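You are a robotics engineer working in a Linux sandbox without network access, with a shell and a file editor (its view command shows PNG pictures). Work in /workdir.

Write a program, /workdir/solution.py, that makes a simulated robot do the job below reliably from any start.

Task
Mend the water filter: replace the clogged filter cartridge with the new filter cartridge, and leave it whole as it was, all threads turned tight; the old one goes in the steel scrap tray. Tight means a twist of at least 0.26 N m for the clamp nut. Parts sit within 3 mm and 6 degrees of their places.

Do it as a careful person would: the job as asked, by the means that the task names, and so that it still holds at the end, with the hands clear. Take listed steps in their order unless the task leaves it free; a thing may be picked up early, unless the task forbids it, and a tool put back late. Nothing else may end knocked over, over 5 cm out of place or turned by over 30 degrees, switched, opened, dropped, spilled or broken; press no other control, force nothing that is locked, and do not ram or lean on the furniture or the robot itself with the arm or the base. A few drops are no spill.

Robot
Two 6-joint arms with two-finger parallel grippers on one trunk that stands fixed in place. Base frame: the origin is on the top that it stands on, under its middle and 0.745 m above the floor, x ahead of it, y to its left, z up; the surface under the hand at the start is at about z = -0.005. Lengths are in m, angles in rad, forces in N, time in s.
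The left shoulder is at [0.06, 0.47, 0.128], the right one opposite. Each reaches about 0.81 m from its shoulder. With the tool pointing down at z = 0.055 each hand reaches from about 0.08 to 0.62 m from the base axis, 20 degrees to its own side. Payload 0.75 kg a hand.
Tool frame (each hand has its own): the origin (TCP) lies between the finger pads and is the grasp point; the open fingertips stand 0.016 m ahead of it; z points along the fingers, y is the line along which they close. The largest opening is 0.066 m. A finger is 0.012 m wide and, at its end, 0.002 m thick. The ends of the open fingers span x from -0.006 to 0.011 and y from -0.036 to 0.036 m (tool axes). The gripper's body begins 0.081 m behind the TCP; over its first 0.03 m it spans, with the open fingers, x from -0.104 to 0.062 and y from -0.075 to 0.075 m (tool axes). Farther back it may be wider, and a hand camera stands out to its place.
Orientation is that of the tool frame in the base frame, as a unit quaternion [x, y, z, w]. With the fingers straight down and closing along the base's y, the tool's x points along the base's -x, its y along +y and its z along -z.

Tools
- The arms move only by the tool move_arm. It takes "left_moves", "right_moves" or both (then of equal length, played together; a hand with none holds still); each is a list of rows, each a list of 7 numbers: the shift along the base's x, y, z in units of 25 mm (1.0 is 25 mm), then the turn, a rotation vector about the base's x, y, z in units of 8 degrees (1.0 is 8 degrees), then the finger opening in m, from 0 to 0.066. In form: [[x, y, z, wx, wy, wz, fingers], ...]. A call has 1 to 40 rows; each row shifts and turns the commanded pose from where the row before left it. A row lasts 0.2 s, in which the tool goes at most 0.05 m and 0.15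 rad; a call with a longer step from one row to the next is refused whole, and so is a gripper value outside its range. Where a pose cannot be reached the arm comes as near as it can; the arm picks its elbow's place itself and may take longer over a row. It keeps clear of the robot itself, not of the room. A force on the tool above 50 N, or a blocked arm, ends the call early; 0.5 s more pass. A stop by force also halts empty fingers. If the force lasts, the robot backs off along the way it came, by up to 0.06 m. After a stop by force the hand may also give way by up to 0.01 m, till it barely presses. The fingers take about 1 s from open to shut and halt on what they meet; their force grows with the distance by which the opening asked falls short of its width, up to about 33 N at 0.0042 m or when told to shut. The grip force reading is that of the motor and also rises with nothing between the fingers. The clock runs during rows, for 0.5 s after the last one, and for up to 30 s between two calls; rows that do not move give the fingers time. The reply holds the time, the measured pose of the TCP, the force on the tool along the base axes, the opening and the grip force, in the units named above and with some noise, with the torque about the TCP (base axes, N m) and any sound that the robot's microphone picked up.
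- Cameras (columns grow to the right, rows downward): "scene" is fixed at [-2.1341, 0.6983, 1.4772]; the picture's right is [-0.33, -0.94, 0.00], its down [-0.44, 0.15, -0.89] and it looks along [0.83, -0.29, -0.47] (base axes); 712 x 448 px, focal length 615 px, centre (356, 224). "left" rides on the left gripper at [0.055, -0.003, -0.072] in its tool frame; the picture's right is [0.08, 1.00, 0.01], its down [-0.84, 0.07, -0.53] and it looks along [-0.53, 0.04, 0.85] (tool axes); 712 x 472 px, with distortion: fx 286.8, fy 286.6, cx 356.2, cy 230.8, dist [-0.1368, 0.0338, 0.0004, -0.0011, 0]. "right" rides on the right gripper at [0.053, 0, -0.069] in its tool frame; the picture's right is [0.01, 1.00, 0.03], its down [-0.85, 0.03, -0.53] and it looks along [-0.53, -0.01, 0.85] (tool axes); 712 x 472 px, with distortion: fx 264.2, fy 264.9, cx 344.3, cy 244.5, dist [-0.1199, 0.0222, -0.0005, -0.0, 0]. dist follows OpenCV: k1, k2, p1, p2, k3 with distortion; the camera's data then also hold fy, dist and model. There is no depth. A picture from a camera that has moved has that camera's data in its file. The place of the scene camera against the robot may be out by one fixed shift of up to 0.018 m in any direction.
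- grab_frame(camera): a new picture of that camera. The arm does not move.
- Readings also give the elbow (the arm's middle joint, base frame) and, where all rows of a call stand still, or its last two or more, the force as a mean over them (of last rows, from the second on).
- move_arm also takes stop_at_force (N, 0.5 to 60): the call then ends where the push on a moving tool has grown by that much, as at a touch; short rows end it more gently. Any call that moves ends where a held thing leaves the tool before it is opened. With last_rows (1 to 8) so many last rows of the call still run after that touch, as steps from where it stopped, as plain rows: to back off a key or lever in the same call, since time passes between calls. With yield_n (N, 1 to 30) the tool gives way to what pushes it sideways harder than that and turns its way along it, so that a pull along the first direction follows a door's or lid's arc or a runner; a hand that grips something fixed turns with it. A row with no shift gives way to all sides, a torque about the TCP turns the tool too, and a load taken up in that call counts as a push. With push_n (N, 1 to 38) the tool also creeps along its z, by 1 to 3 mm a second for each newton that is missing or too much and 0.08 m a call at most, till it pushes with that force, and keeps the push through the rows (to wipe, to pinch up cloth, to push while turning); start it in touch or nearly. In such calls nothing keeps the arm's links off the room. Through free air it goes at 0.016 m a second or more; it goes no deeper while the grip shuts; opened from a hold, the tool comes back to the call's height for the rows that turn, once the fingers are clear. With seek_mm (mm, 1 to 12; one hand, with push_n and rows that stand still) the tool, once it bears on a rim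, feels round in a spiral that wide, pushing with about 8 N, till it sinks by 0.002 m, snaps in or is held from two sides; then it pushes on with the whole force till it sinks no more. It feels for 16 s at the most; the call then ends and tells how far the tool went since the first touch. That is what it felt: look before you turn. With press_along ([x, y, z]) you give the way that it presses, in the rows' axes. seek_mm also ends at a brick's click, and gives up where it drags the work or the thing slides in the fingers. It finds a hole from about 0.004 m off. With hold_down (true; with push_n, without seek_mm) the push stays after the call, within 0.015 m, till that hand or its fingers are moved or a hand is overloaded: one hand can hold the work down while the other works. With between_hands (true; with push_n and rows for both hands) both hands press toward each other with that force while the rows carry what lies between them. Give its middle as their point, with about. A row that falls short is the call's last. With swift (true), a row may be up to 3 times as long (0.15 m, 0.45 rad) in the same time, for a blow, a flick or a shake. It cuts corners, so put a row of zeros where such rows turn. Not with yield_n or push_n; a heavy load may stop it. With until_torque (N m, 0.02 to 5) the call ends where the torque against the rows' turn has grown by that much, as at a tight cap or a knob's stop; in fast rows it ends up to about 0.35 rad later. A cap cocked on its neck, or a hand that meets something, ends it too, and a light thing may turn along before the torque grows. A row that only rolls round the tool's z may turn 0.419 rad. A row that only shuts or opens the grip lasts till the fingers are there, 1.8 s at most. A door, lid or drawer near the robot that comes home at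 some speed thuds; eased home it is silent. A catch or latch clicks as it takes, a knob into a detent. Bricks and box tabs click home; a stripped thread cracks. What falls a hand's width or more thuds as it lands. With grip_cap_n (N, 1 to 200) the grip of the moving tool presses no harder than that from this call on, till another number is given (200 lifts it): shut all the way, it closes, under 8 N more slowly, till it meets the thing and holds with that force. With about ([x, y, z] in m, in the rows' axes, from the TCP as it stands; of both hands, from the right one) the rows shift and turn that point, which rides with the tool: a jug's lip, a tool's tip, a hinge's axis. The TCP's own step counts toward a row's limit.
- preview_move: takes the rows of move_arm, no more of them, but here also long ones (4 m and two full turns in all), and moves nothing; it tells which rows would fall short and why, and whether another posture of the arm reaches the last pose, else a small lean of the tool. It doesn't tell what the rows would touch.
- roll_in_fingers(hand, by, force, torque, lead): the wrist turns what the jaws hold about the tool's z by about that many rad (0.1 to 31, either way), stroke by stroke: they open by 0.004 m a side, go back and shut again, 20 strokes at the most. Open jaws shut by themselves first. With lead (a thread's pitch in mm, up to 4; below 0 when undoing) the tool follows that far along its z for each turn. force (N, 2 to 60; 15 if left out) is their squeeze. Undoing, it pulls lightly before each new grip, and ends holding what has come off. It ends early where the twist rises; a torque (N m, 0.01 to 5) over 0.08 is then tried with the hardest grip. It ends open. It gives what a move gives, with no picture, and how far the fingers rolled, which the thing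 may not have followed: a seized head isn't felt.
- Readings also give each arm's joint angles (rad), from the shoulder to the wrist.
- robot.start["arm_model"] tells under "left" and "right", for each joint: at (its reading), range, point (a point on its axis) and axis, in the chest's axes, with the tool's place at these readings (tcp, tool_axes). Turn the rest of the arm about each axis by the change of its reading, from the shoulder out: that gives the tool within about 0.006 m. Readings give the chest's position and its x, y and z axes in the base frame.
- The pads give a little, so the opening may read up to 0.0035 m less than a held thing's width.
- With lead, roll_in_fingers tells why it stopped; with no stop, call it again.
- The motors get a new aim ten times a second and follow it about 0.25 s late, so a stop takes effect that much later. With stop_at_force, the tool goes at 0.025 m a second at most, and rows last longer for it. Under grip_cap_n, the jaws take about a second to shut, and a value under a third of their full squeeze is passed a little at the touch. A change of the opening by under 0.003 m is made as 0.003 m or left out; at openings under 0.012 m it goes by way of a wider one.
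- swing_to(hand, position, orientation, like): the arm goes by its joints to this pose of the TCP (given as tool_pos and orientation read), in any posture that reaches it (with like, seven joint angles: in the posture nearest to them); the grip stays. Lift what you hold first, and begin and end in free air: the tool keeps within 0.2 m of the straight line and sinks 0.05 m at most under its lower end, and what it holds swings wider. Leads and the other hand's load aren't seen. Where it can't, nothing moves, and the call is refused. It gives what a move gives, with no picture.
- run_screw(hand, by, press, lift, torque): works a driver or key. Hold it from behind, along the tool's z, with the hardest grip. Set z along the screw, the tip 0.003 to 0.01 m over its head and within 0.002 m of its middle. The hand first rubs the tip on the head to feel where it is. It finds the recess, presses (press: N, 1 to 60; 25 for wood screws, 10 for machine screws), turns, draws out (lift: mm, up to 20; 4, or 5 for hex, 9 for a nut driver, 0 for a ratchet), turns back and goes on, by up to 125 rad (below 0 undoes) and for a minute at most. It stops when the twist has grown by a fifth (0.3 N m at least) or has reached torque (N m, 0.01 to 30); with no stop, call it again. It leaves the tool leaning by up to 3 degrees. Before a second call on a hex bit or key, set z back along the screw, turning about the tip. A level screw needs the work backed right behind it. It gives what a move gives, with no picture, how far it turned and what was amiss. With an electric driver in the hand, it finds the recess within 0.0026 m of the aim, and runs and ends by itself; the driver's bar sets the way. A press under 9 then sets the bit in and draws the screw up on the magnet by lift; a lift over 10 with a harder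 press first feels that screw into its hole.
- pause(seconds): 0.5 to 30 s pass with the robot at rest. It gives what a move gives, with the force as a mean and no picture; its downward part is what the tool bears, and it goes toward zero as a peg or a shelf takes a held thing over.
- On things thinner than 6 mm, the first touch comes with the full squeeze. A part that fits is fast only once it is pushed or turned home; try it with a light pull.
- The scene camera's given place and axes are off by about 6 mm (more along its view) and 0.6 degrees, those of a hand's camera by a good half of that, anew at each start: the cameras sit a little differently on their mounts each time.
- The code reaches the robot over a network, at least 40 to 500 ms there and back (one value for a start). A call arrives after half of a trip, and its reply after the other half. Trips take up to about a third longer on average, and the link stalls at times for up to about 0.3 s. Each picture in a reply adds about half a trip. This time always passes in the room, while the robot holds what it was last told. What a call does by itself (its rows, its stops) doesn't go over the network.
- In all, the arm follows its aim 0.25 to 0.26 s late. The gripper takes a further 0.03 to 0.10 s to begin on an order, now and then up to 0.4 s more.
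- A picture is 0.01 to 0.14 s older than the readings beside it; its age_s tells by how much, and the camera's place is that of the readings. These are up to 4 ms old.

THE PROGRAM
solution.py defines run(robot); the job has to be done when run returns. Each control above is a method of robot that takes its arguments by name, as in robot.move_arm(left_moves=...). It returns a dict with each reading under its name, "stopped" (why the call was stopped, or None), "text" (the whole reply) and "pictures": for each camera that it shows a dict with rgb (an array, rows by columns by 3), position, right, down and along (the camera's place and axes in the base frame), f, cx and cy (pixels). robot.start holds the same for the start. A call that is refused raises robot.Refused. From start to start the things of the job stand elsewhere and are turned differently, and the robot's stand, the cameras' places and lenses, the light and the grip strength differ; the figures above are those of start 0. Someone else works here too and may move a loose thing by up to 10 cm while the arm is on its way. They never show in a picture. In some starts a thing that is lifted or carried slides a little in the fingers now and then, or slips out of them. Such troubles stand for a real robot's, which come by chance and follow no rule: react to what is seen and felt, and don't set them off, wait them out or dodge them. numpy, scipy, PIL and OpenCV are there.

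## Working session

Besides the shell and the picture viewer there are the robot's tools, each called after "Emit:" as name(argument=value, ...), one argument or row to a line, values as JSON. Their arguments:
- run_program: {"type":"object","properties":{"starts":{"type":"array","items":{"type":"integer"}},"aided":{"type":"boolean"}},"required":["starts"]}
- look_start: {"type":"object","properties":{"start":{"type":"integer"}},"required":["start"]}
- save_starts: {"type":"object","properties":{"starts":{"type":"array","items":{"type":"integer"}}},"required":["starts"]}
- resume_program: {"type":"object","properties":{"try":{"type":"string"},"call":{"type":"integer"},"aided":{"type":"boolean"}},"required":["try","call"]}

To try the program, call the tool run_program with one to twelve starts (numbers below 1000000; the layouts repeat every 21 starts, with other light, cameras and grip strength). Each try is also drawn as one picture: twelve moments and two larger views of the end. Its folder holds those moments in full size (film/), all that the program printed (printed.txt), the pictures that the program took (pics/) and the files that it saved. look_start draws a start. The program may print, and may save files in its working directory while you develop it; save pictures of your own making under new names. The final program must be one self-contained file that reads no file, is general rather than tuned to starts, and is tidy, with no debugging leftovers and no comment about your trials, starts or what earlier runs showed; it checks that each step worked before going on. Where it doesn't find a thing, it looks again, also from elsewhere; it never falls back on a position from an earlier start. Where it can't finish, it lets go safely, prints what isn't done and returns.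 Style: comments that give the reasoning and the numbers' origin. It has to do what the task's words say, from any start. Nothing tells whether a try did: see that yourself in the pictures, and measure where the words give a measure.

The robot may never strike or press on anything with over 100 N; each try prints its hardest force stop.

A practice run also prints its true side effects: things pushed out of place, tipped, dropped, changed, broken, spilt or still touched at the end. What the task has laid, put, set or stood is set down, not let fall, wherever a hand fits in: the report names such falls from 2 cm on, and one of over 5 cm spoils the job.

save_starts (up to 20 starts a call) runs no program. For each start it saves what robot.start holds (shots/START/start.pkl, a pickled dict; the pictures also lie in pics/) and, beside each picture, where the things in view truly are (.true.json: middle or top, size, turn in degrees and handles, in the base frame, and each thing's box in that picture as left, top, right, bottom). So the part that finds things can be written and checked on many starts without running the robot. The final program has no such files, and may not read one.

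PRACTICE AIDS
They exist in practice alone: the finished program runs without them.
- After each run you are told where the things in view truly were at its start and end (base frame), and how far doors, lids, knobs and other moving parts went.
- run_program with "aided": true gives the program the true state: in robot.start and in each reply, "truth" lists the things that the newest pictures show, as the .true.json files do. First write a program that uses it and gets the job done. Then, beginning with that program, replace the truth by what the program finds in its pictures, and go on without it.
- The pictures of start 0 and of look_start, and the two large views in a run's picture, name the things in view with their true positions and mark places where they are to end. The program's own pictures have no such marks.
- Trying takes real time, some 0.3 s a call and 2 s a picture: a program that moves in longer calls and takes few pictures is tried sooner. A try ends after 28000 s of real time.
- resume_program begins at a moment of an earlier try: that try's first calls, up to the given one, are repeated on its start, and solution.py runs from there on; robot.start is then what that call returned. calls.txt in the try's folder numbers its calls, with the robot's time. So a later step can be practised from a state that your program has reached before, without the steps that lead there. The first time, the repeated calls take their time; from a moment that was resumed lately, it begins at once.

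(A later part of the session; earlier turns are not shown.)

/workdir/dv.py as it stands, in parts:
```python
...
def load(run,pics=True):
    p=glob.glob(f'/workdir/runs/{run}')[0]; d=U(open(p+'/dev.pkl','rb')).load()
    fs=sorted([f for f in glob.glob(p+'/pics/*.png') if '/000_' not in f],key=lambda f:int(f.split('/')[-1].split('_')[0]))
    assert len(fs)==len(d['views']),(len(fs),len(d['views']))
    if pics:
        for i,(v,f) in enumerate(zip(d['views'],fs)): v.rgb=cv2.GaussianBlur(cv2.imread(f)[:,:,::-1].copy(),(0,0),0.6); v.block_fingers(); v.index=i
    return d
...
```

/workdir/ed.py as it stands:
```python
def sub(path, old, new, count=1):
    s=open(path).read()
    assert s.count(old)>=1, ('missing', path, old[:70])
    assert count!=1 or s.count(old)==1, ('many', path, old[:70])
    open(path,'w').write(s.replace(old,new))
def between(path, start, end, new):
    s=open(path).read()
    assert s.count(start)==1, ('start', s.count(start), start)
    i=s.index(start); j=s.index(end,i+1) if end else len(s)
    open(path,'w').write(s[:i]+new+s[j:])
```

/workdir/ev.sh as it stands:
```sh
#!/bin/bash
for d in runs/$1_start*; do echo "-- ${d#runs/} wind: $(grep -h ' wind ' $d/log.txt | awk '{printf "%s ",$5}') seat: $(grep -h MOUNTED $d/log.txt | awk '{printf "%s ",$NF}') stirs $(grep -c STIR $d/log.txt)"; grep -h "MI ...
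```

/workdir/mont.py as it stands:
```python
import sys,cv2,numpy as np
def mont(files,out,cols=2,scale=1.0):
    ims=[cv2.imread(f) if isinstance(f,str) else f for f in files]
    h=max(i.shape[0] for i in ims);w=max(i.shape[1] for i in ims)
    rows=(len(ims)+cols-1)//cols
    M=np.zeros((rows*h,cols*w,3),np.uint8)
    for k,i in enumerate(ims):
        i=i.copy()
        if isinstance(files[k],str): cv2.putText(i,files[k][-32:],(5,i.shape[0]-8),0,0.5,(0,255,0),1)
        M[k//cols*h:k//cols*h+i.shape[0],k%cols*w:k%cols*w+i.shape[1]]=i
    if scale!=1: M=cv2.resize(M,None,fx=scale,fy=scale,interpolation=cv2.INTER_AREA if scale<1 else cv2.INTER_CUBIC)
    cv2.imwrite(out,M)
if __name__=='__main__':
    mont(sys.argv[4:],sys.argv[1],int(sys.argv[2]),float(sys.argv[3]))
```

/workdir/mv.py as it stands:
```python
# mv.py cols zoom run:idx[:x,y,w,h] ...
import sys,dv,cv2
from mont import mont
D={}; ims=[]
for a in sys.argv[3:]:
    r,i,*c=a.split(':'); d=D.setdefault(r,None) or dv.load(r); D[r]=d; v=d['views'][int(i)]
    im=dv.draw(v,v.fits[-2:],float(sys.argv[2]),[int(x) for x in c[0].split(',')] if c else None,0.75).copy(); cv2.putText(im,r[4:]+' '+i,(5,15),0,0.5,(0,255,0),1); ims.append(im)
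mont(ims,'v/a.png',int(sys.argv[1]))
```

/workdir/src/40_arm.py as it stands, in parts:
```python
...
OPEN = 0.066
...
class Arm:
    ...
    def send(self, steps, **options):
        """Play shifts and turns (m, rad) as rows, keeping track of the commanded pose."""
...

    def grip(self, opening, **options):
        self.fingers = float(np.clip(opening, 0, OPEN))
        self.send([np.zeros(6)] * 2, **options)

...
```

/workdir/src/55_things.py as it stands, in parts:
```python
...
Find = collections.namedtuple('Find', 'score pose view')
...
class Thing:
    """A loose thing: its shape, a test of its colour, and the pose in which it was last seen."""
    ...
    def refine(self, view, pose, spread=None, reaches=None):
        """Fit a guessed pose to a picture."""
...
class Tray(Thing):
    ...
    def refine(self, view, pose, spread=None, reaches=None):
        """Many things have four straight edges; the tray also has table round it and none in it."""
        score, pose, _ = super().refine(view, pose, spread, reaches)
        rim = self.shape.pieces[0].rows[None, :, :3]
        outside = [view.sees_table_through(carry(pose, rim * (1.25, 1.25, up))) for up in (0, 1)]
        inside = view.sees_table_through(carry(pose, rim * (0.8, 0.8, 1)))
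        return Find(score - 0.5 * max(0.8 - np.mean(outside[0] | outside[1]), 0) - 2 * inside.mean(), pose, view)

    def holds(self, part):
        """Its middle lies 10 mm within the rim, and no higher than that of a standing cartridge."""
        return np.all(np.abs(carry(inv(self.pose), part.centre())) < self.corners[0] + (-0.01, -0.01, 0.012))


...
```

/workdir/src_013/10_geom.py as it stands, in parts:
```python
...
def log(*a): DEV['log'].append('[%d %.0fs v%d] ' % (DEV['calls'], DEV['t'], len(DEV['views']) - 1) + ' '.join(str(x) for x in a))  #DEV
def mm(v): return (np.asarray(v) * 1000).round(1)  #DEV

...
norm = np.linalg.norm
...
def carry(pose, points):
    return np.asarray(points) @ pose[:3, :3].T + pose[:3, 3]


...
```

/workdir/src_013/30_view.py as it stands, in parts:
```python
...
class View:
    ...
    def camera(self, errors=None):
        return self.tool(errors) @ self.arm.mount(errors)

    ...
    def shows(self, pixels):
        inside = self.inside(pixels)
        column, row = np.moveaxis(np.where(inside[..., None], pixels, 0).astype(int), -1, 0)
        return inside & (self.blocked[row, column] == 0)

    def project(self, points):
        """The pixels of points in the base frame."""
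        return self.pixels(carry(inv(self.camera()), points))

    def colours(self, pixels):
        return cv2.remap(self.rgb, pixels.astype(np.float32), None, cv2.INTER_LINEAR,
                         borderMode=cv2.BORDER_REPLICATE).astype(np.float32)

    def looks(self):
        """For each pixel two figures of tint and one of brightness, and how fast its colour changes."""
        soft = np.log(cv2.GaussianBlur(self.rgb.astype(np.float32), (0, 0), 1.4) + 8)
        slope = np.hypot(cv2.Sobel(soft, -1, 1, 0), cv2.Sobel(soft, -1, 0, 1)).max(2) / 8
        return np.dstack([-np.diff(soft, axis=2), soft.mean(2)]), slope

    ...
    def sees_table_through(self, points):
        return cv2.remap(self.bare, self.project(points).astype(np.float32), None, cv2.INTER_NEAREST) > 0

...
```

Emit:
run_program(
  starts=[1,3,7,8,11,12,13,14,15,16,17,18],
  aided=true,
)

```text
start 1: the program ran to its end; ended at 878 s after 595 calls; force stops 0; side effects: none; picture: runs/014_start1/film.png
truly, at the start (base frame, m): filter cartridge middle [0.31, 0.006, 0.025], turned -33.0 degrees; baffle disc middle [0.155, 0.098, 0.102], turned -84.0 degrees; filter bowl middle [0.155, 0.098, 0.079], turned -84.0 degrees; clamp nut middle [0.155, 0.098, 0.137], turned -84.0 degrees; clogged filter cartridge middle [0.155, 0.098, 0.069], turned -84.0 degrees; steel scrap tray top [0.175, -0.184, 0.004], turned 138.0 degrees; steel scrap tray middle [0.175, -0.184, 0.015], turned 138.0 degrees; leaflet middle [0.433, -0.393, 0.124], turned -75.0 degrees
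truly, at the end (base frame, m): filter cartridge middle [0.155, 0.098, 0.069], turned -28.0 degrees; baffle disc middle [0.155, 0.097, 0.102], turned -75.0 degrees; filter bowl middle [0.156, 0.098, 0.079], turned -83.0 degrees; sealing collar middle [0.155, 0.099, 0.122], turned -68.0 degrees; clamp nut middle [0.155, 0.098, 0.137], turned 4.0 degrees; clogged filter cartridge middle [0.174, -0.186, 0.03], turned -143.0 degrees; steel scrap tray top [0.175, -0.184, 0.004], turned 138.0 degrees; leaflet middle [0.433, -0.393, 0.124], turned -75.0 degrees; steel scrap tray middle [0.175, -0.184, 0.015], turned 138.0 degrees

start 3: the program ran to its end; ended at 1032 s after 576 calls; force stops 0; side effects: none; picture: runs/014_start3/film.png
truly, at the start (base frame, m): filter cartridge middle [0.087, 0.089, 0.018], turned 171.0 degrees; baffle disc middle [0.172, 0.167, 0.1], turned -95.0 degrees; filter bowl middle [0.172, 0.167, 0.075], turned -95.0 degrees; clamp nut middle [0.172, 0.167, 0.139], turned 38.0 degrees; clogged filter cartridge middle [0.172, 0.167, 0.064], turned -95.0 degrees; steel scrap tray top [0.024, -0.263, -0.005], turned -77.0 degrees; leaflet middle [0.381, -0.394, 0.133], turned -90.0 degrees; lotion bottle middle [0.141, -0.673, 0.081], turned -44.0 degrees
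truly, at the end (base frame, m): filter cartridge middle [0.171, 0.167, 0.064], turned 11.0 degrees; baffle disc middle [0.172, 0.167, 0.1], turned -107.0 degrees; filter bowl middle [0.173, 0.167, 0.075], turned -89.0 degrees; clamp nut middle [0.172, 0.167, 0.137], turned -57.0 degrees; clogged filter cartridge middle [0.03, -0.262, 0.022], turned -12.0 degrees; steel scrap tray top [0.024, -0.263, -0.005], turned -77.0 degrees; leaflet middle [0.381, -0.394, 0.133], turned -90.0 degrees; steel scrap tray middle [0.024, -0.263, 0.006], turned -77.0 degrees

start 7: the program ran to its end; ended at 1073 s after 625 calls; force stops 0; side effects: none; picture: runs/014_start7/film.png
truly, at the start (base frame, m): filter cartridge middle [0.182, -0.17, 0.025], turned 83.0 degrees; baffle disc middle [0.208, 0.102, 0.111], turned -96.0 degrees; filter bowl middle [0.208, 0.102, 0.085], turned -96.0 degrees; sealing collar middle [0.208, 0.102, 0.133], turned -96.0 degrees; clamp nut middle [0.208, 0.102, 0.152], turned 49.0 degrees; clogged filter cartridge middle [0.208, 0.102, 0.074], turned -96.0 degrees; steel scrap tray top [0.216, -0.341, -0.001], turned -110.0 degrees; steel scrap tray middle [0.216, -0.341, 0.009], turned -110.0 degrees; leaflet middle [0.4, -0.498, 0.133], turned -95.0 degrees
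truly, at the end (base frame, m): filter cartridge middle [0.208, 0.101, 0.074], turned 83.0 degrees; baffle disc middle [0.207, 0.101, 0.111], turned -81.0 degrees; filter bowl middle [0.207, 0.102, 0.085], turned -97.0 degrees; sealing collar middle [0.207, 0.101, 0.133], turned -97.0 degrees; clamp nut middle [0.208, 0.102, 0.151], turned -179.0 degrees; clogged filter cartridge middle [0.216, -0.342, 0.028], turned -22.0 degrees; steel scrap tray middle [0.216, -0.341, 0.009], turned -110.0 degrees; leaflet middle [0.4, -0.498, 0.133], turned -95.0 degrees

start 8: the program ran to its end; ended at 872 s after 548 calls; force stops 0; side effects: none; picture: runs/014_start8/film.png
truly, at the start (base frame, m): filter cartridge middle [0.182, -0.064, 0.025], turned 60.0 degrees; baffle disc middle [0.122, 0.112, 0.103], turned -83.0 degrees; filter bowl middle [0.122, 0.112, 0.079], turned -83.0 degrees; sealing collar middle [0.122, 0.112, 0.122], turned -83.0 degrees; clamp nut middle [0.122, 0.112, 0.139], turned 26.0 degrees; clogged filter cartridge middle [0.122, 0.112, 0.069], turned -83.0 degrees; steel scrap tray top [0.054, -0.173, 0.002], turned -72.0 degrees; cream tube middle [0.23, -0.292, 0.083], turned 136.0 degrees; steel scrap tray middle [0.054, -0.173, 0.014], turned -72.0 degrees; leaflet middle [0.442, -0.362, 0.136], turned -103.0 degrees
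truly, at the end (base frame, m): filter cartridge middle [0.122, 0.113, 0.069], turned 66.0 degrees; baffle disc middle [0.123, 0.112, 0.103], turned -82.0 degrees; filter bowl middle [0.122, 0.112, 0.079], turned -83.0 degrees; sealing collar middle [0.122, 0.113, 0.122], turned -83.0 degrees; clamp nut middle [0.122, 0.112, 0.138], turned -150.0 degrees; clogged filter cartridge middle [0.055, -0.176, 0.029], turned 12.0 degrees; steel scrap tray top [0.054, -0.173, 0.002], turned -72.0 degrees; cream tube middle [0.23, -0.292, 0.083], turned 136.0 degrees; leaflet middle [0.442, -0.362, 0.136], turned -103.0 degrees; steel scrap tray middle [0.054, -0.173, 0.014], turned -72.0 degrees

start 11: the program ran to its end; ended at 930 s after 567 calls; force stops 0; side effects: none; picture: runs/014_start11/film.png
truly, at the start (base frame, m): filter cartridge middle [0.122, 0.027, 0.022], turned 82.0 degrees; baffle disc middle [0.23, 0.121, 0.104], turned -97.0 degrees; filter bowl middle [0.23, 0.121, 0.079], turned -97.0 degrees; sealing collar middle [0.23, 0.121, 0.124], turned -97.0 degrees; clamp nut middle [0.23, 0.121, 0.14], turned -96.0 degrees; clogged filter cartridge middle [0.23, 0.121, 0.068], turned -97.0 degrees; steel scrap tray top [0.123, -0.153, -0.001], turned 99.0 degrees; leaflet middle [0.399, -0.475, 0.125], turned -105.0 degrees
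truly, at the end (base frame, m): filter cartridge middle [0.23, 0.122, 0.068], turned 22.0 degrees; baffle disc middle [0.229, 0.122, 0.104], turned -96.0 degrees; filter bowl middle [0.229, 0.12, 0.079], turned -95.0 degrees; sealing collar middle [0.229, 0.122, 0.124], turned -97.0 degrees; clamp nut middle [0.23, 0.121, 0.14], turned -135.0 degrees; clogged filter cartridge middle [0.123, -0.153, 0.027], turned -16.0 degrees; steel scrap tray top [0.124, -0.151, -0.001], turned 99.0 degrees; leaflet middle [0.399, -0.475, 0.125], turned -105.0 degrees; steel scrap tray middle [0.124, -0.151, 0.011], turned 99.0 degrees

start 12: the program ran to its end; ended at 936 s after 564 calls; force stops 0; side effects: none; picture: runs/014_start12/film.png
truly, at the start (base frame, m): filter cartridge middle [0.254, 0.124, 0.018], turned 31.0 degrees; baffle disc middle [0.156, 0.119, 0.101], turned -83.0 degrees; filter bowl middle [0.156, 0.119, 0.076], turned -83.0 degrees; sealing collar middle [0.156, 0.119, 0.122], turned -83.0 degrees; clamp nut middle [0.156, 0.119, 0.14], turned 135.0 degrees; clogged filter cartridge middle [0.156, 0.119, 0.065], turned -83.0 degrees; steel scrap tray top [0.116, -0.291, -0.005], turned -50.0 degrees; leaflet middle [0.485, -0.366, 0.114], turned -91.0 degrees; steel scrap tray middle [0.116, -0.291, 0.006], turned -50.0 degrees
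truly, at the end (base frame, m): filter cartridge middle [0.156, 0.119, 0.065], turned 2.0 degrees; baffle disc middle [0.155, 0.119, 0.101], turned -83.0 degrees; filter bowl middle [0.156, 0.118, 0.076], turned -83.0 degrees; sealing collar middle [0.156, 0.118, 0.122], turned -83.0 degrees; clamp nut middle [0.156, 0.119, 0.139], turned 113.0 degrees; clogged filter cartridge middle [0.115, -0.293, 0.023], turned -9.0 degrees; steel scrap tray top [0.116, -0.291, -0.005], turned -50.0 degrees; steel scrap tray middle [0.116, -0.291, 0.006], turned -50.0 degrees; leaflet middle [0.485, -0.366, 0.114], turned -91.0 degrees

start 13: the program ran to its end; ended at 970 s after 622 calls; force stops 0; side effects: none; picture: runs/014_start13/film.png
truly, at the start (base frame, m): filter cartridge middle [0.182, -0.095, 0.02], turned -47.0 degrees; baffle disc middle [0.249, 0.089, 0.104], turned -92.0 degrees; filter bowl middle [0.249, 0.089, 0.079], turned -92.0 degrees; sealing collar middle [0.249, 0.089, 0.125], turned -92.0 degrees; clamp nut middle [0.249, 0.089, 0.143], turned 163.0 degrees; clogged filter cartridge middle [0.249, 0.089, 0.068], turned -92.0 degrees; steel scrap tray top [0.321, -0.213, -0.004], turned -19.0 degrees; polish remover pump middle [0.438, 0.175, 0.066], turned 68.0 degrees; aloe wax refill middle [0.246, 0.283, 0.045], turned -30.0 degrees; steel scrap tray middle [0.321, -0.213, 0.006], turned -19.0 degrees
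truly, at the end (base frame, m): filter cartridge middle [0.249, 0.089, 0.068], turned -143.0 degrees; baffle disc middle [0.249, 0.089, 0.104], turned -92.0 degrees; filter bowl middle [0.249, 0.088, 0.079], turned -91.0 degrees; sealing collar middle [0.249, 0.089, 0.125], turned -109.0 degrees; clamp nut middle [0.249, 0.089, 0.142], turned 178.0 degrees; clogged filter cartridge middle [0.321, -0.215, 0.024], turned 15.0 degrees; steel scrap tray top [0.322, -0.212, -0.004], turned -19.0 degrees; aloe wax refill middle [0.246, 0.283, 0.045], turned -30.0 degrees; polish remover pump middle [0.438, 0.175, 0.066], turned 68.0 degrees; steel scrap tray middle [0.322, -0.212, 0.006], turned -19.0 degrees; leaflet middle [0.536, -0.398, 0.116], turned -90.0 degrees

start 14: the program ran to its end; ended at 810 s after 555 calls; force stops 0; side effects: none; picture: runs/014_start14/film.png
truly, at the start (base frame, m): filter cartridge middle [0.24, 0.075, 0.023], turned -50.0 degrees; baffle disc middle [0.125, 0.18, 0.105], turned -84.0 degrees; filter bowl middle [0.125, 0.18, 0.08], turned -84.0 degrees; clamp nut middle [0.125, 0.18, 0.145], turned 173.0 degrees; clogged filter cartridge middle [0.125, 0.18, 0.069], turned -84.0 degrees; washing-up liquid middle [0.293, -0.629, 0.108], turned -62.0 degrees; leaflet middle [0.46, -0.278, 0.12], turned -76.0 degrees
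truly, at the end (base frame, m): filter cartridge middle [0.125, 0.18, 0.069], turned -4.0 degrees; baffle disc middle [0.125, 0.179, 0.105], turned -84.0 degrees; filter bowl middle [0.125, 0.181, 0.08], turned -86.0 degrees; clamp nut middle [0.125, 0.18, 0.142], turned 25.0 degrees; clogged filter cartridge middle [0.06, -0.189, 0.027], turned -131.0 degrees; steel scrap tray top [0.058, -0.193, -0.001], turned -92.0 degrees; leaflet middle [0.46, -0.278, 0.12], turned -76.0 degrees; steel scrap tray middle [0.058, -0.193, 0.009], turned -92.0 degrees; washing-up liquid middle [0.293, -0.629, 0.108], turned -62.0 degrees

start 15: the program ran to its end; ended at 890 s after 604 calls; force stops 0; side effects: none; picture: runs/014_start15/film.png
truly, at the start (base frame, m): filter cartridge middle [0.068, 0.101, 0.017], turned 121.0 degrees; baffle disc middle [0.199, 0.145, 0.095], turned -86.0 degrees; filter bowl middle [0.199, 0.145, 0.071], turned -86.0 degrees; sealing collar middle [0.199, 0.145, 0.114], turned -86.0 degrees; clamp nut middle [0.199, 0.145, 0.13], turned -86.0 degrees; clogged filter cartridge middle [0.199, 0.145, 0.061], turned -86.0 degrees; steel scrap tray top [0.21, -0.273, -0.006], turned -143.0 degrees; leaflet middle [0.502, -0.318, 0.126], turned -69.0 degrees; steel scrap tray middle [0.21, -0.273, 0.005], turned -143.0 degrees
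truly, at the end (base frame, m): filter cartridge middle [0.198, 0.144, 0.061], turned 92.0 degrees; baffle disc middle [0.198, 0.145, 0.095], turned -84.0 degrees; filter bowl middle [0.198, 0.144, 0.071], turned -85.0 degrees; sealing collar middle [0.198, 0.145, 0.114], turned -84.0 degrees; clamp nut middle [0.199, 0.145, 0.13], turned 119.0 degrees; clogged filter cartridge middle [0.208, -0.276, 0.021], turned -69.0 degrees; steel scrap tray top [0.209, -0.274, -0.006], turned -143.0 degrees; steel scrap tray middle [0.209, -0.274, 0.005], turned -143.0 degrees; leaflet middle [0.502, -0.318, 0.126], turned -69.0 degrees

start 16: the program ran to its end; ended at 971 s after 607 calls; force stops 0; side effects: none; picture: runs/014_start16/film.png
truly, at the start (base frame, m): filter cartridge middle [0.088, 0.085, 0.021], turned -53.0 degrees; baffle disc middle [0.185, 0.163, 0.099], turned -92.0 degrees; filter bowl middle [0.185, 0.163, 0.076], turned -92.0 degrees; sealing collar middle [0.185, 0.163, 0.119], turned -92.0 degrees; clamp nut middle [0.185, 0.163, 0.136], turned -164.0 degrees; clogged filter cartridge middle [0.185, 0.163, 0.065], turned -92.0 degrees; steel scrap tray top [0.251, -0.11, -0.002], turned 93.0 degrees; leaflet middle [0.459, -0.436, 0.121], turned -84.0 degrees; pre-wax gel bottle middle [0.251, -0.674, 0.049], turned 1.0 degrees
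truly, at the end (base frame, m): filter cartridge middle [0.185, 0.162, 0.065], turned -39.0 degrees; baffle disc middle [0.185, 0.163, 0.099], turned -94.0 degrees; filter bowl middle [0.184, 0.162, 0.076], turned -92.0 degrees; sealing collar middle [0.185, 0.163, 0.119], turned -92.0 degrees; clamp nut middle [0.185, 0.163, 0.134], turned 74.0 degrees; clogged filter cartridge middle [0.251, -0.108, 0.025], turned -93.0 degrees; steel scrap tray top [0.251, -0.11, -0.002], turned 93.0 degrees; leaflet middle [0.459, -0.436, 0.121], turned -84.0 degrees; steel scrap tray middle [0.251, -0.11, 0.009], turned 93.0 degrees

start 17: the program ran to its end; ended at 1074 s after 580 calls; force stops 0; side effects: none; picture: runs/014_start17/film.png
truly, at the start (base frame, m): filter cartridge middle [0.218, -0.267, 0.027], turned 161.0 degrees; baffle disc middle [0.185, 0.075, 0.114], turned -88.0 degrees; filter bowl middle [0.185, 0.075, 0.088], turned -88.0 degrees; clamp nut middle [0.185, 0.075, 0.153], turned -88.0 degrees; clogged filter cartridge middle [0.185, 0.075, 0.076], turned -88.0 degrees; steel scrap tray top [0.271, -0.391, 0.002], turned -97.0 degrees; steel scrap tray middle [0.271, -0.391, 0.014], turned -97.0 degrees; body wrap tub middle [0.193, 0.297, 0.058], turned -148.0 degrees; leaflet middle [0.544, -0.389, 0.127], turned -98.0 degrees
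truly, at the end (base frame, m): filter cartridge middle [0.186, 0.076, 0.076], turned 117.0 degrees; baffle disc middle [0.185, 0.075, 0.114], turned -90.0 degrees; filter bowl middle [0.186, 0.074, 0.088], turned -134.0 degrees; clamp nut middle [0.185, 0.075, 0.153], turned -179.0 degrees; clogged filter cartridge middle [0.271, -0.391, 0.031], turned -14.0 degrees; steel scrap tray top [0.271, -0.391, 0.002], turned -97.0 degrees; body wrap tub middle [0.193, 0.297, 0.058], turned -148.0 degrees; steel scrap tray middle [0.271, -0.391, 0.014], turned -97.0 degrees; leaflet middle [0.544, -0.389, 0.127], turned -98.0 degrees

start 18: the program ran to its end; ended at 924 s after 581 calls; force stops 0; side effects: none; picture: runs/014_start18/film.png
truly, at the start (base frame, m): filter cartridge middle [0.103, -0.077, 0.028], turned -97.0 degrees; baffle disc middle [0.139, 0.164, 0.113], turned -88.0 degrees; filter bowl middle [0.139, 0.164, 0.087], turned -88.0 degrees; sealing collar middle [0.139, 0.164, 0.134], turned -88.0 degrees; clamp nut middle [0.139, 0.164, 0.152], turned 136.0 degrees; clogged filter cartridge middle [0.139, 0.164, 0.076], turned -88.0 degrees; steel scrap tray top [0.21, -0.155, 0.003], turned 69.0 degrees; leaflet middle [0.476, -0.376, 0.138], turned -84.0 degrees
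truly, at the end (base frame, m): filter cartridge middle [0.139, 0.164, 0.076], turned -81.0 degrees; baffle disc middle [0.138, 0.164, 0.113], turned -61.0 degrees; filter bowl middle [0.139, 0.164, 0.087], turned -89.0 degrees; sealing collar middle [0.138, 0.165, 0.134], turned -89.0 degrees; clamp nut middle [0.139, 0.164, 0.151], turned 168.0 degrees; clogged filter cartridge middle [0.208, -0.157, 0.032], turned -88.0 degrees; steel scrap tray top [0.21, -0.155, 0.003], turned 69.0 degrees; steel scrap tray middle [0.21, -0.155, 0.013], turned 69.0 degrees; leaflet middle [0.476, -0.376, 0.138], turned -84.0 degrees
```

```bash
cd /workdir; ./ev.sh 014 130 9
```

```text
-- 014_start1 wind: 0.42 0.55 0.46 0.45 0.35 0.12 0.19 0.16 0.29 0.41 0.49 0.62  seat: 2.0 0.6 2.2 1.6 1.6  stirs 7
-- 014_start11 wind: 0.43 0.55 0.59  seat: 0.3 -0.7 1.6 0.2 0.6  stirs 0
-- 014_start12 wind: 0.15 0.28 0.41 0.47 0.52 0.70  seat: 2.3 0.4 1.5 1.5 0.8  stirs 0
-- 014_start13 wind: 0.37 0.47 0.61  seat: 1.1 -0.6 0.9 -0.2 0.5  stirs 0
[302 v54] SEARCH new cartridge 1 14 1.63 [141.4 12.6 25.6] 0 filter cartridge [0.141, 0.012, 0.02] tilt 0 yaw -106.0 | clogged fil
-- 014_start14 wind: 0.28 0.45 0.49 0.52 0.58  seat: 1.1 -1.1 0.7 0.5 -0.6  stirs 2
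-- 014_start15 wind: 0.20 0.30 0.45 0.56 0.57 0.62  seat: -0.8 0.8 -0.6 0.1 0.2  stirs 0
-- 014_start16 wind: 0.08 0.16 0.17 0.31 0.49 0.57  seat: -1.7 -0.5 -1.4 -0.2 -0.9  stirs 0
[372 v58] SEARCH filter bowl 1 14 2.43 [389.1 330. 33.5] 180 filter bowl [0.39, 0.331, 0.031] tilt 0 yaw -92.0
-- 014_start17 wind: 0.43 0.65  seat: 0.2 2.1 2.1 0.9 1.3  stirs 2
-- 014_start18 wind: 0.41 0.62  seat: 1.2 -1.0 0.6 -0.5 0.6  stirs 2
[44 v20] SEARCH scrap tray 0 13 1.4 [ 212.8 -150.7 13.1] 0 steel scrap tray [0.21, -0.155, 0.013] tilt 0 yaw 69.0
[44 v20] SEARCH new cartridge 0 14 5.36 [105.7 -77.4 27.4] 0 filter cartridge [0.103, -0.077, 0.028] tilt 0 yaw -97.0 | clogged fi
[189 v34] MISHAP the fingers missed the baffle disc
[276 v48] SEARCH scrap tray 1 14 1.63 [ 212.8 -157.7 13.1] 0 steel scrap tray [0.21, -0.155, 0.013] tilt 0 yaw 69.0
[293 v51] NOTSEEN scrap tray 0.46 [ 211.9 -157.1 -1.9] moved [-0.9 0.6 -0. ] tilt 0.0 UNSURE centre [ 211.9 -157.1 13.1] steel scr
[299 v54] SEARCH scrap tray 1 14 1.67 [ 211.3 -155.5 13.1] 0 steel scrap tray [0.21, -0.155, 0.013] tilt 0 yaw 69.0
-- 014_start3 wind: 0.40 0.47 0.56 0.63  seat: -0.8 -0.1 0.4 -0.7 -0.9  stirs 2
[49 v22] SEARCH scrap tray 1 14 2.41 [ 27.1 -267.5 7. ] 0 steel scrap tray [0.024, -0.263, 0.006] tilt 0 yaw -77.0
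[49 v22] SEARCH new cartridge 0 14 4.72 [87.5 86.7 21.1] 0 filter cartridge [0.087, 0.089, 0.018] tilt 0 yaw 171.0 | clogged filte
-- 014_start7 wind: 0.43 0.53 0.62  seat: 0.2 -0.6 -0.8 -0.5 -0.6  stirs 2
-- 014_start8 wind: 0.46 0.62  seat: -1.8 0.3 0.3 -0.9 -0.4  stirs 0
```

View /workdir/runs/014_start14/film.png

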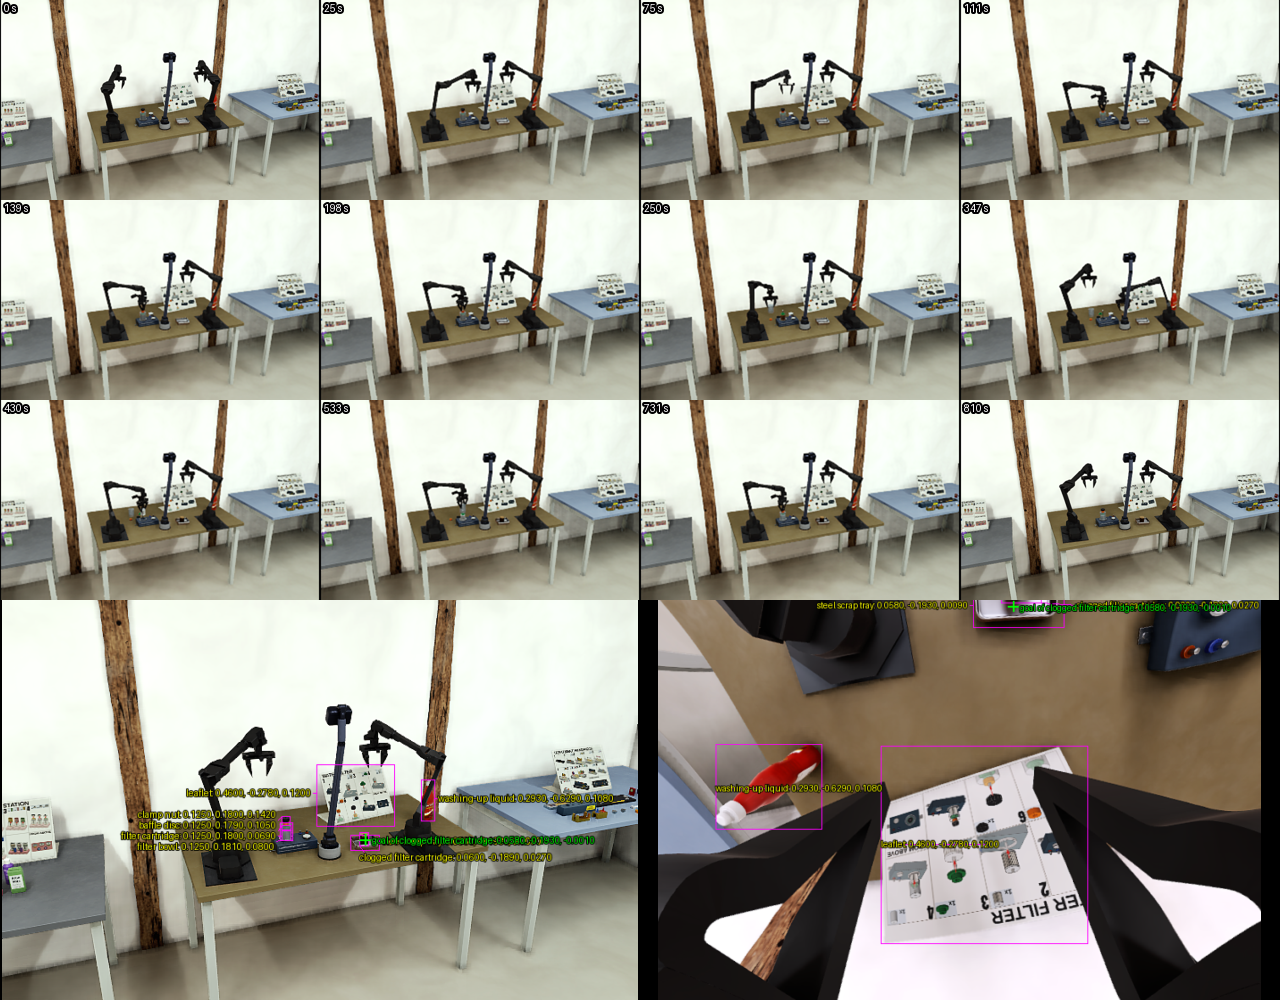

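```bash
cd /workdir && grep -h "sound\|crack" runs/014_start*/log.txt | sed 's/^\[[^]]*\]//' | cut -c1-150 | sort | uniq -c | sort -rn | head; grep -B8 -A12 "MISHAP the fingers missed" runs/014_start18/log.txt | cut -c1-170; echo; grep -B2 -A9 "SEARCH filter bowl" runs/014_start16/log.txt | cut -c1-200; python3 mv.py 3 0.7 014_start18:45 014_start18:48 014_start18:51 014_start18:34 014_start16:56 014_start16:59
```

```text
[176 302s v33]   spot filter bowl 0.96 [370.6 139.7  -3.4] moved [-0.1  0.7 -0.1] tilt 0.2 [141. 130. 118.]
[176 302s v33] ===== park ['baffle disc']
[176 302s v33]   travel left [145.  164.7 165.7] 0 cost 0.06 height 0.166
[178 306s v34]   spot baffle disc 0.9 [142.6 164.7 103.2] moved [-0.5  0.   0.2] tilt 0.0 [ 44. 130.  56.]
[178 306s v34]   grasp 2.10 yaw -0 lean 0 [-0. -0. -1.] 20.0
[182 311s v34]   trim 4 [0.1 0.2 0.9] [ 0.  -0.1 -0.3] lag [ 1.5 -1.  -0.7]
[188 318s v34]   sink 6 [-0.3 -0.2  1.8] [ 0.1  0.  -0.4] lag [ 0.8 -1.7 -1. ] pressed 0.7 [ 0.8 -0.8  2.8]
[189 319s v34]   grip baffle disc 14.3
[189 319s v34] MISHAP the fingers missed the baffle disc
[189 319s v34] ===== park ['baffle disc']
[191 323s v34]   travel left [144.6 164.7 165.9] 0 cost 0.11 height 0.197
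[193 325s v35]   spot baffle disc 0.91 [142.6 165.2 103.2] moved [ 0.1  0.5 -0. ] tilt 0.0 [ 41. 125.  54.]
[193 325s v35]   grasp 2.10 yaw -0 lean 0 [-0. -0. -1.] 20.0
[196 329s v35]   trim 3 [ 0.7 -0.2  1.4] [-0.5 -0.2  0.2] lag [ 1.1 -3.5 -0.2]
[202 335s v35]   sink 6 [0.5 0.4 0.9] [0.1 0.  0.1] lag [-0.  -2.7 -1.9] pressed 0.6 [-0.1 -0.4  2.2]
[203 337s v35]   grip baffle disc -2.7
[205 340s v36]   held baffle disc 0.9 [ 0.1  0.1 -1.8] change [ 0.3  0.1 -0.6] tilt [-0.6  0. ] open -2.7
[205 340s v36]   place baffle disc 0.45 [330.  280.   -1.9] 254
[205 340s v36]   travel left [331.9 279.9  60.1] 0 cost 0.10 height 0.217
[207 345s v37]   held baffle disc 0.93 [-0.2  0.1 -1.5] change [-0.3  0.1  0.3] tilt [-0.2 -0. ] open -2.7
[209 348s v37]   trim 2 [ 0.  -0.9 -2.5] [-0.1  0.2  0.2] lag [ 0.2 -4.  -1.5]

[370 590s v57]   travel left [384.8 300.  300. ] -104 cost 0.00 height 0.300
[372 594s v58]     leads [(2.43, [389.1, 330.0, 33.5], 180), (0.61, [262.7, -30.6, 46.0], 132)]
[372 594s v58]   SEARCH filter bowl 1 14 2.43 [389.1 330.   33.5] 180 filter bowl [0.39, 0.331, 0.031] tilt 0 yaw -92.0
[372 594s v58]   travel left [391.1 330.  116.2] 0 cost 0.00 height 0.295
[374 602s v59]   spot filter bowl 1.04 [391.5 330.8  -6.2] moved [ 1.8  0.8 -3.1] tilt 1.0 UNSURE centre [390.9 330.8  30.4] filter bowl [0.39, 0.331, 0.031] tilt 0 yaw -92.0
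[374 602s v59]   grasp 0.00 yaw -0 lean 0 [-0. -0. -1.] 10.8
[376 605s v59]   trim 2 [ 0.5  0.3 -2.5] [ 0.1  0.3 -0.2] lag [4.8 0.7 1. ]
[383 614s v59]   sink 7 [-1.  -0.5  0.6] [-0.   0.2 -0.3] lag [3.3 0.4 1. ] pressed -1.0 [ 1.5 -1.   1.5]
[384 615s v59]   grip filter bowl -0.8
[386 617s v60]   held filter bowl 0.87 [-0.2  0.1 -0.6] change [-0.4  0.1  0.3] tilt [ 0.8 -0. ] open -0.8
[386 617s v60]   travel left [187.  161.1 231.5] 0 cost 0.00 height 0.232
[388 622s v61]   held filter bowl 0.88 [ 0.3 -0.1 -0.8] change [ 0.5 -0.1 -0.2] tilt [0.5 0.1] open -0.8
```

View /workdir/v/a.png

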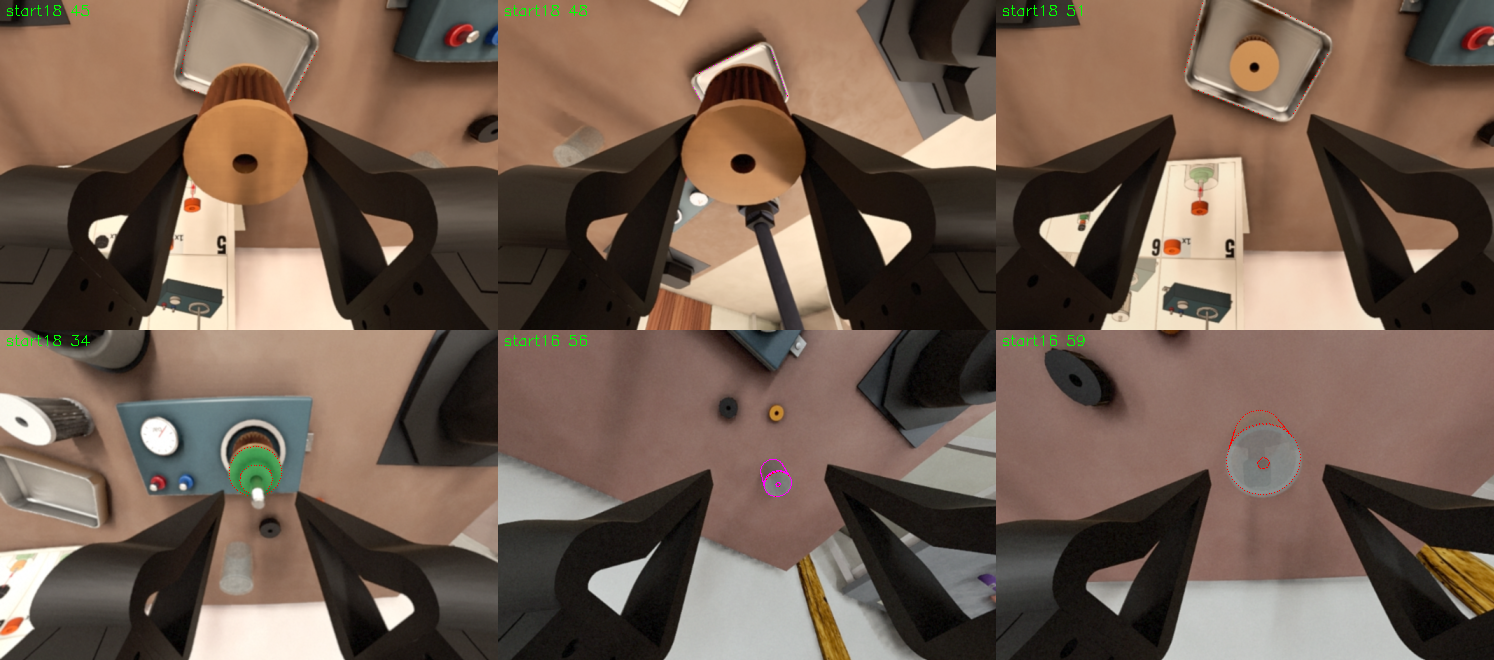

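```bash
cd /workdir && cat t2.py; cat dv.py; ls runs | tr '\n' ' '; nproc
```

```text
import sys,dv
from dv import *
for r in sys.argv[1:]:
    d=load(r); j=d['state']['job']; V=d['views'][:20]
    for arm in j.arms: find_table_looks(arm,[v for v in V if v.arm is arm][:7]); print(arm.table_looks,end=' ')
    j.views=V; j.table=Table(j.housing,V); DEV['truth']=V[-1].truth; DEV['log'].clear(); j.take_stock(); print('\n'+'\n'.join(DEV['log']).replace('np.float64',''))
import pickle,sys,glob
import solution as S
from solution import *
from mont import mont
class U(pickle.Unpickler):
    def persistent_load(s,n): return (lambda *a:True) if n=='fn' else int(n[1:]) if n[0]=='V' and n[1:].isdigit() else getattr(S,n,type(n,(),{}))
def load(run,pics=True):
    p=glob.glob(f'/workdir/runs/{run}')[0]; d=U(open(p+'/dev.pkl','rb')).load()
    fs=sorted([f for f in glob.glob(p+'/pics/*.png') if '/000_' not in f],key=lambda f:int(f.split('/')[-1].split('_')[0]))
    assert len(fs)==len(d['views']),(len(fs),len(d['views']))
    if pics:
        for i,(v,f) in enumerate(zip(d['views'],fs)): v.rgb=cv2.GaussianBlur(cv2.imread(f)[:,:,::-1].copy(),(0,0),0.6); v.block_fingers(); v.index=i
    return d
def draw(view,items,k=2,crop=None,gamma=1):
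    im=cv2.resize((255*(view.rgb[:,:,::-1]/255.)**gamma).astype('u1'),None,fx=k,fy=k,interpolation=cv2.INTER_CUBIC if k>=1 else cv2.INTER_AREA)
    for j,(shape,pose) in enumerate(items):
        for p in view.outline(shape,pose)[1]: cv2.circle(im,tuple(np.round((p+.5)*k-.5).astype(int)),1 if k>=1 else 0,[(0,0,255),(255,0,255),(0,255,255)][j%3],-1)
    if crop: x,y,w,h=[int(a*k) for a in crop];im=im[y:y+h,x:x+w]
    return im
002_start0 003_start0 003_start1 003_start7 004_start1 005_start19 005_start2 005_start3 005_start4 005_start5 005_start8 006_start2 007_start0 007_start11 007_start16 007_start17 007_start4 007_start9 008_start0 008_start11 008_start17 008_start19 008_start2 008_start9 009_start0 009_start1 009_start10 009_start11 009_start12 009_start13 009_start3 009_start4 009_start5 009_start6 009_start7 009_start8 010_start0 010_start1 010_start11 010_start3 010_start7 010_start8 011_start1 012_start0 012_start1 012_start11 012_start3 012_start7 012_start8 013_start10 013_start2 013_start4 013_start5 013_start6 013_start9 014_start1 014_start11 014_start12 014_start13 014_start14 014_start15 014_start16 014_start17 014_start18 014_start3 014_start7 014_start8 2
```

```bash
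cd /workdir && cat > t14.py <<'E'
# tray score terms at the true tray in all views, and for false finds
import sys,dv
from dv import *
def terms(t,view,pose):
    score, pose, _ = Thing.refine(t, view, pose)
    rim = t.shape.pieces[0].rows[None, :, :3]
    outside = [view.sees_table_through(carry(pose, rim * (1.25, 1.25, up))) for up in (0, 1)]
    inside = view.sees_table_through(carry(pose, rim * (0.8, 0.8, 1)))
    tint=lambda s:np.diff(np.log(view.colours(view.project(carry(pose,rim*s)))+8),axis=2)[0]
    o=outside[1][0]
    near=np.median(tint((1.25,1.25,1))[o],0) if o.any() else np.zeros(2)
    same=(norm(tint((0.8,0.8,1))-near,axis=1)<0.1)
    return score,np.mean(outside[0]|outside[1]),inside.mean(),(inside[0]&same).mean()
for r in sys.argv[1:]:
    d=load(r); j=d['state']['job']; t=j.tray; rows=[]
    for v in d['views']:
        if v.shows(v.project(carry(t.pose,t.corners[:4]))).sum()>=3 and norm((v.camera()-t.pose)[:2,3])<0.3:
            x=terms(t,v,t.pose)
            if x[0]>0.55: rows.append(x)
    rows=np.array(rows); print(r,len(rows),'med',np.median(rows,0).round(2),'max in',rows[:,2:].max(0).round(2),'min out',rows[:,1].min().round(2),j.arms[1].table_looks.round(2))
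E
python3 t14.py $(ls runs | grep "014_\|013_")
```

```text
013_start10 4 med [1.   0.49 0.   0.  ] max in [0. 0.] min out 0.3 [0.26 0.38 4.54]
013_start2 13 med [1.   0.75 0.   0.  ] max in [0. 0.] min out 0.59 [0.3  0.44 4.61]
013_start4 17 med [1.   0.52 0.   0.  ] max in [0. 0.] min out 0.3 [0.32 0.48 4.58]
013_start5 10 med [0.94 0.62 0.   0.  ] max in [0. 0.] min out 0.42 [0.37 0.63 4.69]
013_start6 27 med [1.   0.69 0.   0.  ] max in [0. 0.] min out 0.39 [0.26 0.9  4.35]
013_start9 3 med [1.   0.42 0.   0.  ] max in [0. 0.] min out 0.22 [0.26 0.13 4.43]
014_start1 11 med [1.   0.67 0.   0.  ] max in [0. 0.] min out 0.34 [0.23 0.35 4.63]
014_start11 9 med [1.   0.61 0.   0.  ] max in [0. 0.] min out 0.38 [0.43 0.26 4.86]
014_start12 9 med [1.   0.56 0.   0.  ] max in [0. 0.] min out 0.11 [0.34 0.23 4.84]
014_start13 6 med [1.   0.84 0.   0.  ] max in [0. 0.] min out 0.62 [0.24 0.35 4.72]
014_start14 6 med [0.98 0.62 0.   0.  ] max in [0. 0.] min out 0.44 [0.19 0.31 4.53]
014_start15 8 med [1.  0.6 0.  0. ] max in [0. 0.] min out 0.47 [0.29 0.09 4.87]
014_start16 14 med [1.   0.75 0.   0.  ] max in [0. 0.] min out 0.38 [0.4  0.04 4.66]
014_start17 3 med [1.   0.69 0.   0.  ] max in [0.17 0.  ] min out 0.59 [0.22 0.34 4.52]
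014_start18 16 med [1.   0.73 0.   0.  ] max in [0.38 0.05] min out 0.38 [0.38 0.32 4.64]
014_start3 6 med [0.9  0.84 0.   0.  ] max in [0. 0.] min out 0.47 [0.17 0.5  4.56]
014_start7 8 med [1.   0.56 0.   0.  ] max in [0. 0.] min out 0.36 [0.35 0.16 4.46]
014_start8 8 med [0.98 0.73 0.   0.  ] max in [0. 0.] min out 0.44 [0.44 0.08 4.93]
```

```bash
cd /workdir && python3 - <<'E'
from ed import *
T='src/55_things.py'
between(T,"""        outside = [view.sees_table_through(carry(pose, rim * (1.25""","""    def holds""",'''        inner, outer, below = (carry(pose, rim * scale) for scale in ((0.8, 0.8, 1), (1.25, 1.25, 1), (1.25, 1.25, 0)))
        inside, outside = view.sees_table_through(inner), view.sees_table_through(outer)
        if outside.any():       # the steel mirrors the table's tint, but paler
            inside &= norm(view.tints(inner) - np.median(view.tints(outer)[outside], axis=0), axis=2) < 0.12
        outside |= view.sees_table_through(below)
        return Find(score - 0.5 * max(0.8 - outside.mean(), 0) - 2 * inside.mean(), pose, view)

''')
sub('src/30_view.py','''    def looks(self):''','''    def tints(self, points):
        return np.diff(np.log(self.colours(self.project(points)) + 8), axis=2)

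    def looks(self):''')
sub('src/40_arm.py','''    def grip(self, opening, **options):
        self.fingers = float(np.clip(opening, 0, OPEN))
        self.send([np.zeros(6)] * 2, **options)''','''    def grip(self, opening):
        """The fingers may begin 0.5 s late and take 1 s; six rows and the pause after them cover that."""
        self.fingers = float(np.clip(opening, 0, OPEN))
        self.send([np.zeros(6)] * 6)''')
E
./build.sh; grep -n "\.grip(" src/*.py | cut -c1-120; grep -h "stroke\| wind\|STIR\|=====\|STOPPED" runs/014_start1/log.txt | cut -c1-130 | tail -48
```

```text
src/40_arm.py:223:        self.grip(self.opening + 0.02)
src/40_arm.py:232:        self.grip(0)
src/70_job.py:347:            empty.grip(OPEN)
src/70_job.py:518:        arm.grip(nut.width + 0.016)
src/70_job.py:521:        arm.grip(0)
src/70_job.py:589:            arm.grip(max(arm.fingers, arm.opening + 0.016))
[77 151s v21]   stroke 90.7 twist -0.03 [-1.5  6.8  1.2] 30.7 z 149.5
[85 164s v21]   stroke 91.6 twist -0.07 [-0.8 -0.7  0.2] 30.7 z 150.3
[92 177s v21]   stroke 92.6 twist -0.05 [-1.   4.3  0.1] 30.7 z 153.8
[100 190s v21]   stroke 93.5 twist -0.05 [-0.9  4.7  0.3] 30.7 z 152.4
[106 202s v21]   stroke 94.5 twist -0.01 [-0.6  4.2 -0.1] 30.4 z 151.6
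[109 205s v22] ===== park ['clamp nut']
[124 224s v24] ===== park ['sealing collar']
[153 259s v28] ===== park ['filter bowl']
[182 296s v32] ===== park ['baffle disc']
[211 331s v36] ===== scrap ['clogged cartridge']
[277 422s v46] ===== mount ['new cartridge']
[323 483s v50] ===== mount ['baffle disc']
[361 528s v54] ===== mount ['filter bowl']
[408 582s v58] ===== mount ['sealing collar']
[439 618s v62] ===== tighten_nut []
[468 652s v65]   STIR 0 left 6.4
[469 652s v66]   STIR 3.5 left 6.3
[471 657s v66]   STIR 4.5 left 6.3
[474 664s v66]   STIR 5.5 left 2.6
[475 664s v67]   STIR 3.5 left 2.8
[478 670s v67]   STIR 4.5 left 2.7
[481 677s v67]   STIR 5.5 left 2.5
[495 702s v67]   stroke 90.7 twist 0.01 [-1.9  7.9  6.5] 32.5 z 150.2
[506 722s v67]   stroke 89.7 twist 0.06 [-0.9 -0.2  0.2] 31.9 z 150.1
[513 738s v67]   stroke 88.8 twist 0.03 [ 0.3 -0.7  1. ] 30.9 z 148.7
[522 756s v67]   stroke 87.9 twist 0.08 [-1.1  5.8  0.3] 30.7 z 148.1
[536 779s v67]   stroke 86.9 twist 0.03 [-1.7  4.5 -0.4] 30.4 z 147.9
[543 796s v67]   stroke 86.0 twist 0.04 [-0.7  2.8  0.9] 30.4 z 147.0
[551 813s v67]   stroke 85.1 twist 0.01 [-0.5  2.9 -1.3] 30.4 z 144.0
[560 831s v67]   stroke 84.9 twist 0.08 [-0.7  1.4  0.1] 30.4 z 142.3
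[571 847s v67]   STOPPED left stopped in row 17 (left hand): the torque grew by the amount asked; the commanded pose is now the me
[571 847s v67]   stroke 84.9 twist -0.43 [ 0.6 -1.   1.3] 30.7 z 145.0
[576 854s v67]   wind 0.42
[577 854s v67]   wind 0.55
[578 856s v67]   wind 0.46
[579 856s v67]   wind 0.45
[580 857s v67]   wind 0.35
[581 858s v67]   wind 0.12
[582 859s v67]   wind 0.19
[583 860s v67]   wind 0.16
[584 861s v67]   wind 0.29
[585 862s v67]   wind 0.41
[586 863s v67]   wind 0.49
[587 864s v67]   wind 0.62
[592 871s v68] ===== <lambda> []
[592 871s v68] ===== <lambda> []
[592 871s v68] ===== back_off ['']
[594 874s v68] ===== travel ['', '']
```

```bash
cd /workdir && python3 - <<'E'
import dv,re,glob
from dv import *
d=load('014_start1',False)
for m in d['state']['moves']:
    if 570<=m[1]<=590: print(m[1],round(m[4][5],2),mm(m[6]),round(m[7],2),end=' | ')
print()
for f in sorted(glob.glob('runs/014*/log.txt')):
    L=open(f).read().split('===== '); out=[]
    for s in L:
        if s.startswith(('mount','tighten')):
            s=s.split('let go')[0].split('stroke')[0]
            z=[-float(x)-3 for x in re.findall(r'sink \d+ \[\s*\S+\s+\S+\s+([-\d.]+)\s*\]',s)]
            if 'tighten' in s[:9]: out.append(('nut',[round(x,1) for x in z[2:-1:2]]))
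            else: out.append(round(z[-1],1))
    print(f[9:16],out)
E
cat runs/014*/log.txt | grep " > move_arm" | sed 's/^\[[^]]*\]//' | cut -c1-110 | sort | uniq -c | sort -rn | head -8
```

```text
570 2.36 30.7 0.03 | 571 0.28 30.7 -0.43 | 572 0.34 49.6 -0.04 | 573 2.37 49.6 0.04 | 574 2.37 49.6 -0.0 | 575 2.38 32.8 -0.02 | 576 2.37 32.8 0.42 | 577 2.32 32.8 0.55 | 578 2.25 33.0 0.46 | 579 2.18 33.0 0.45 | 580 2.11 32.8 0.35 | 581 2.03 32.1 0.12 | 582 1.97 31.5 0.19 | 583 1.92 30.9 0.16 | 584 1.87 30.7 0.29 | 585 1.82 30.4 0.41 | 586 1.78 30.7 0.49 | 587 1.73 30.9 0.62 | 588 1.72 30.9 0.55 | 589 1.66 50.8 0.03 | 590 1.66 50.8 -0.01 | 
start1/ [1.2, 0.8, 1.4, 0.9, ('nut', [6.4, 6.3, 6.3, 2.6, 2.8, 2.7, 2.5, 2.0])]
start11 [-0.1, -0.3, -0.2, -0.1, ('nut', [0.1])]
start12 [0.5, 0.3, 0.3, 0.0, ('nut', [-0.6])]
start13 [3.9, -0.1, -3.6, -0.7, ('nut', [0.0])]
start14 [-0.3, -0.5, -0.2, -0.2, ('nut', [5.5, 5.1, 0.1])]
start15 [0.2, 0.3, 0.5, 0.4, ('nut', [2.4])]
start16 [-0.8, -0.8, -3.7, -0.7, ('nut', [1.5])]
start17 [3.4, 0.6, 0.7, 0.5, ('nut', [0.5])]
start18 [1.2, 0.4, 0.5, 0.9, ('nut', [6.5, 6.8, 1.4])]
start3/ [-0.1, 0.0, -0.1, 0.1, ('nut', [5.6, 5.5, 1.2])]
start7/ [6.0, -0.3, -0.3, -0.4, ('nut', [5.3, 5.6, 2.5])]
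start8/ [0.2, 0.0, 0.4, -0.1, ('nut', [2.3])]
```

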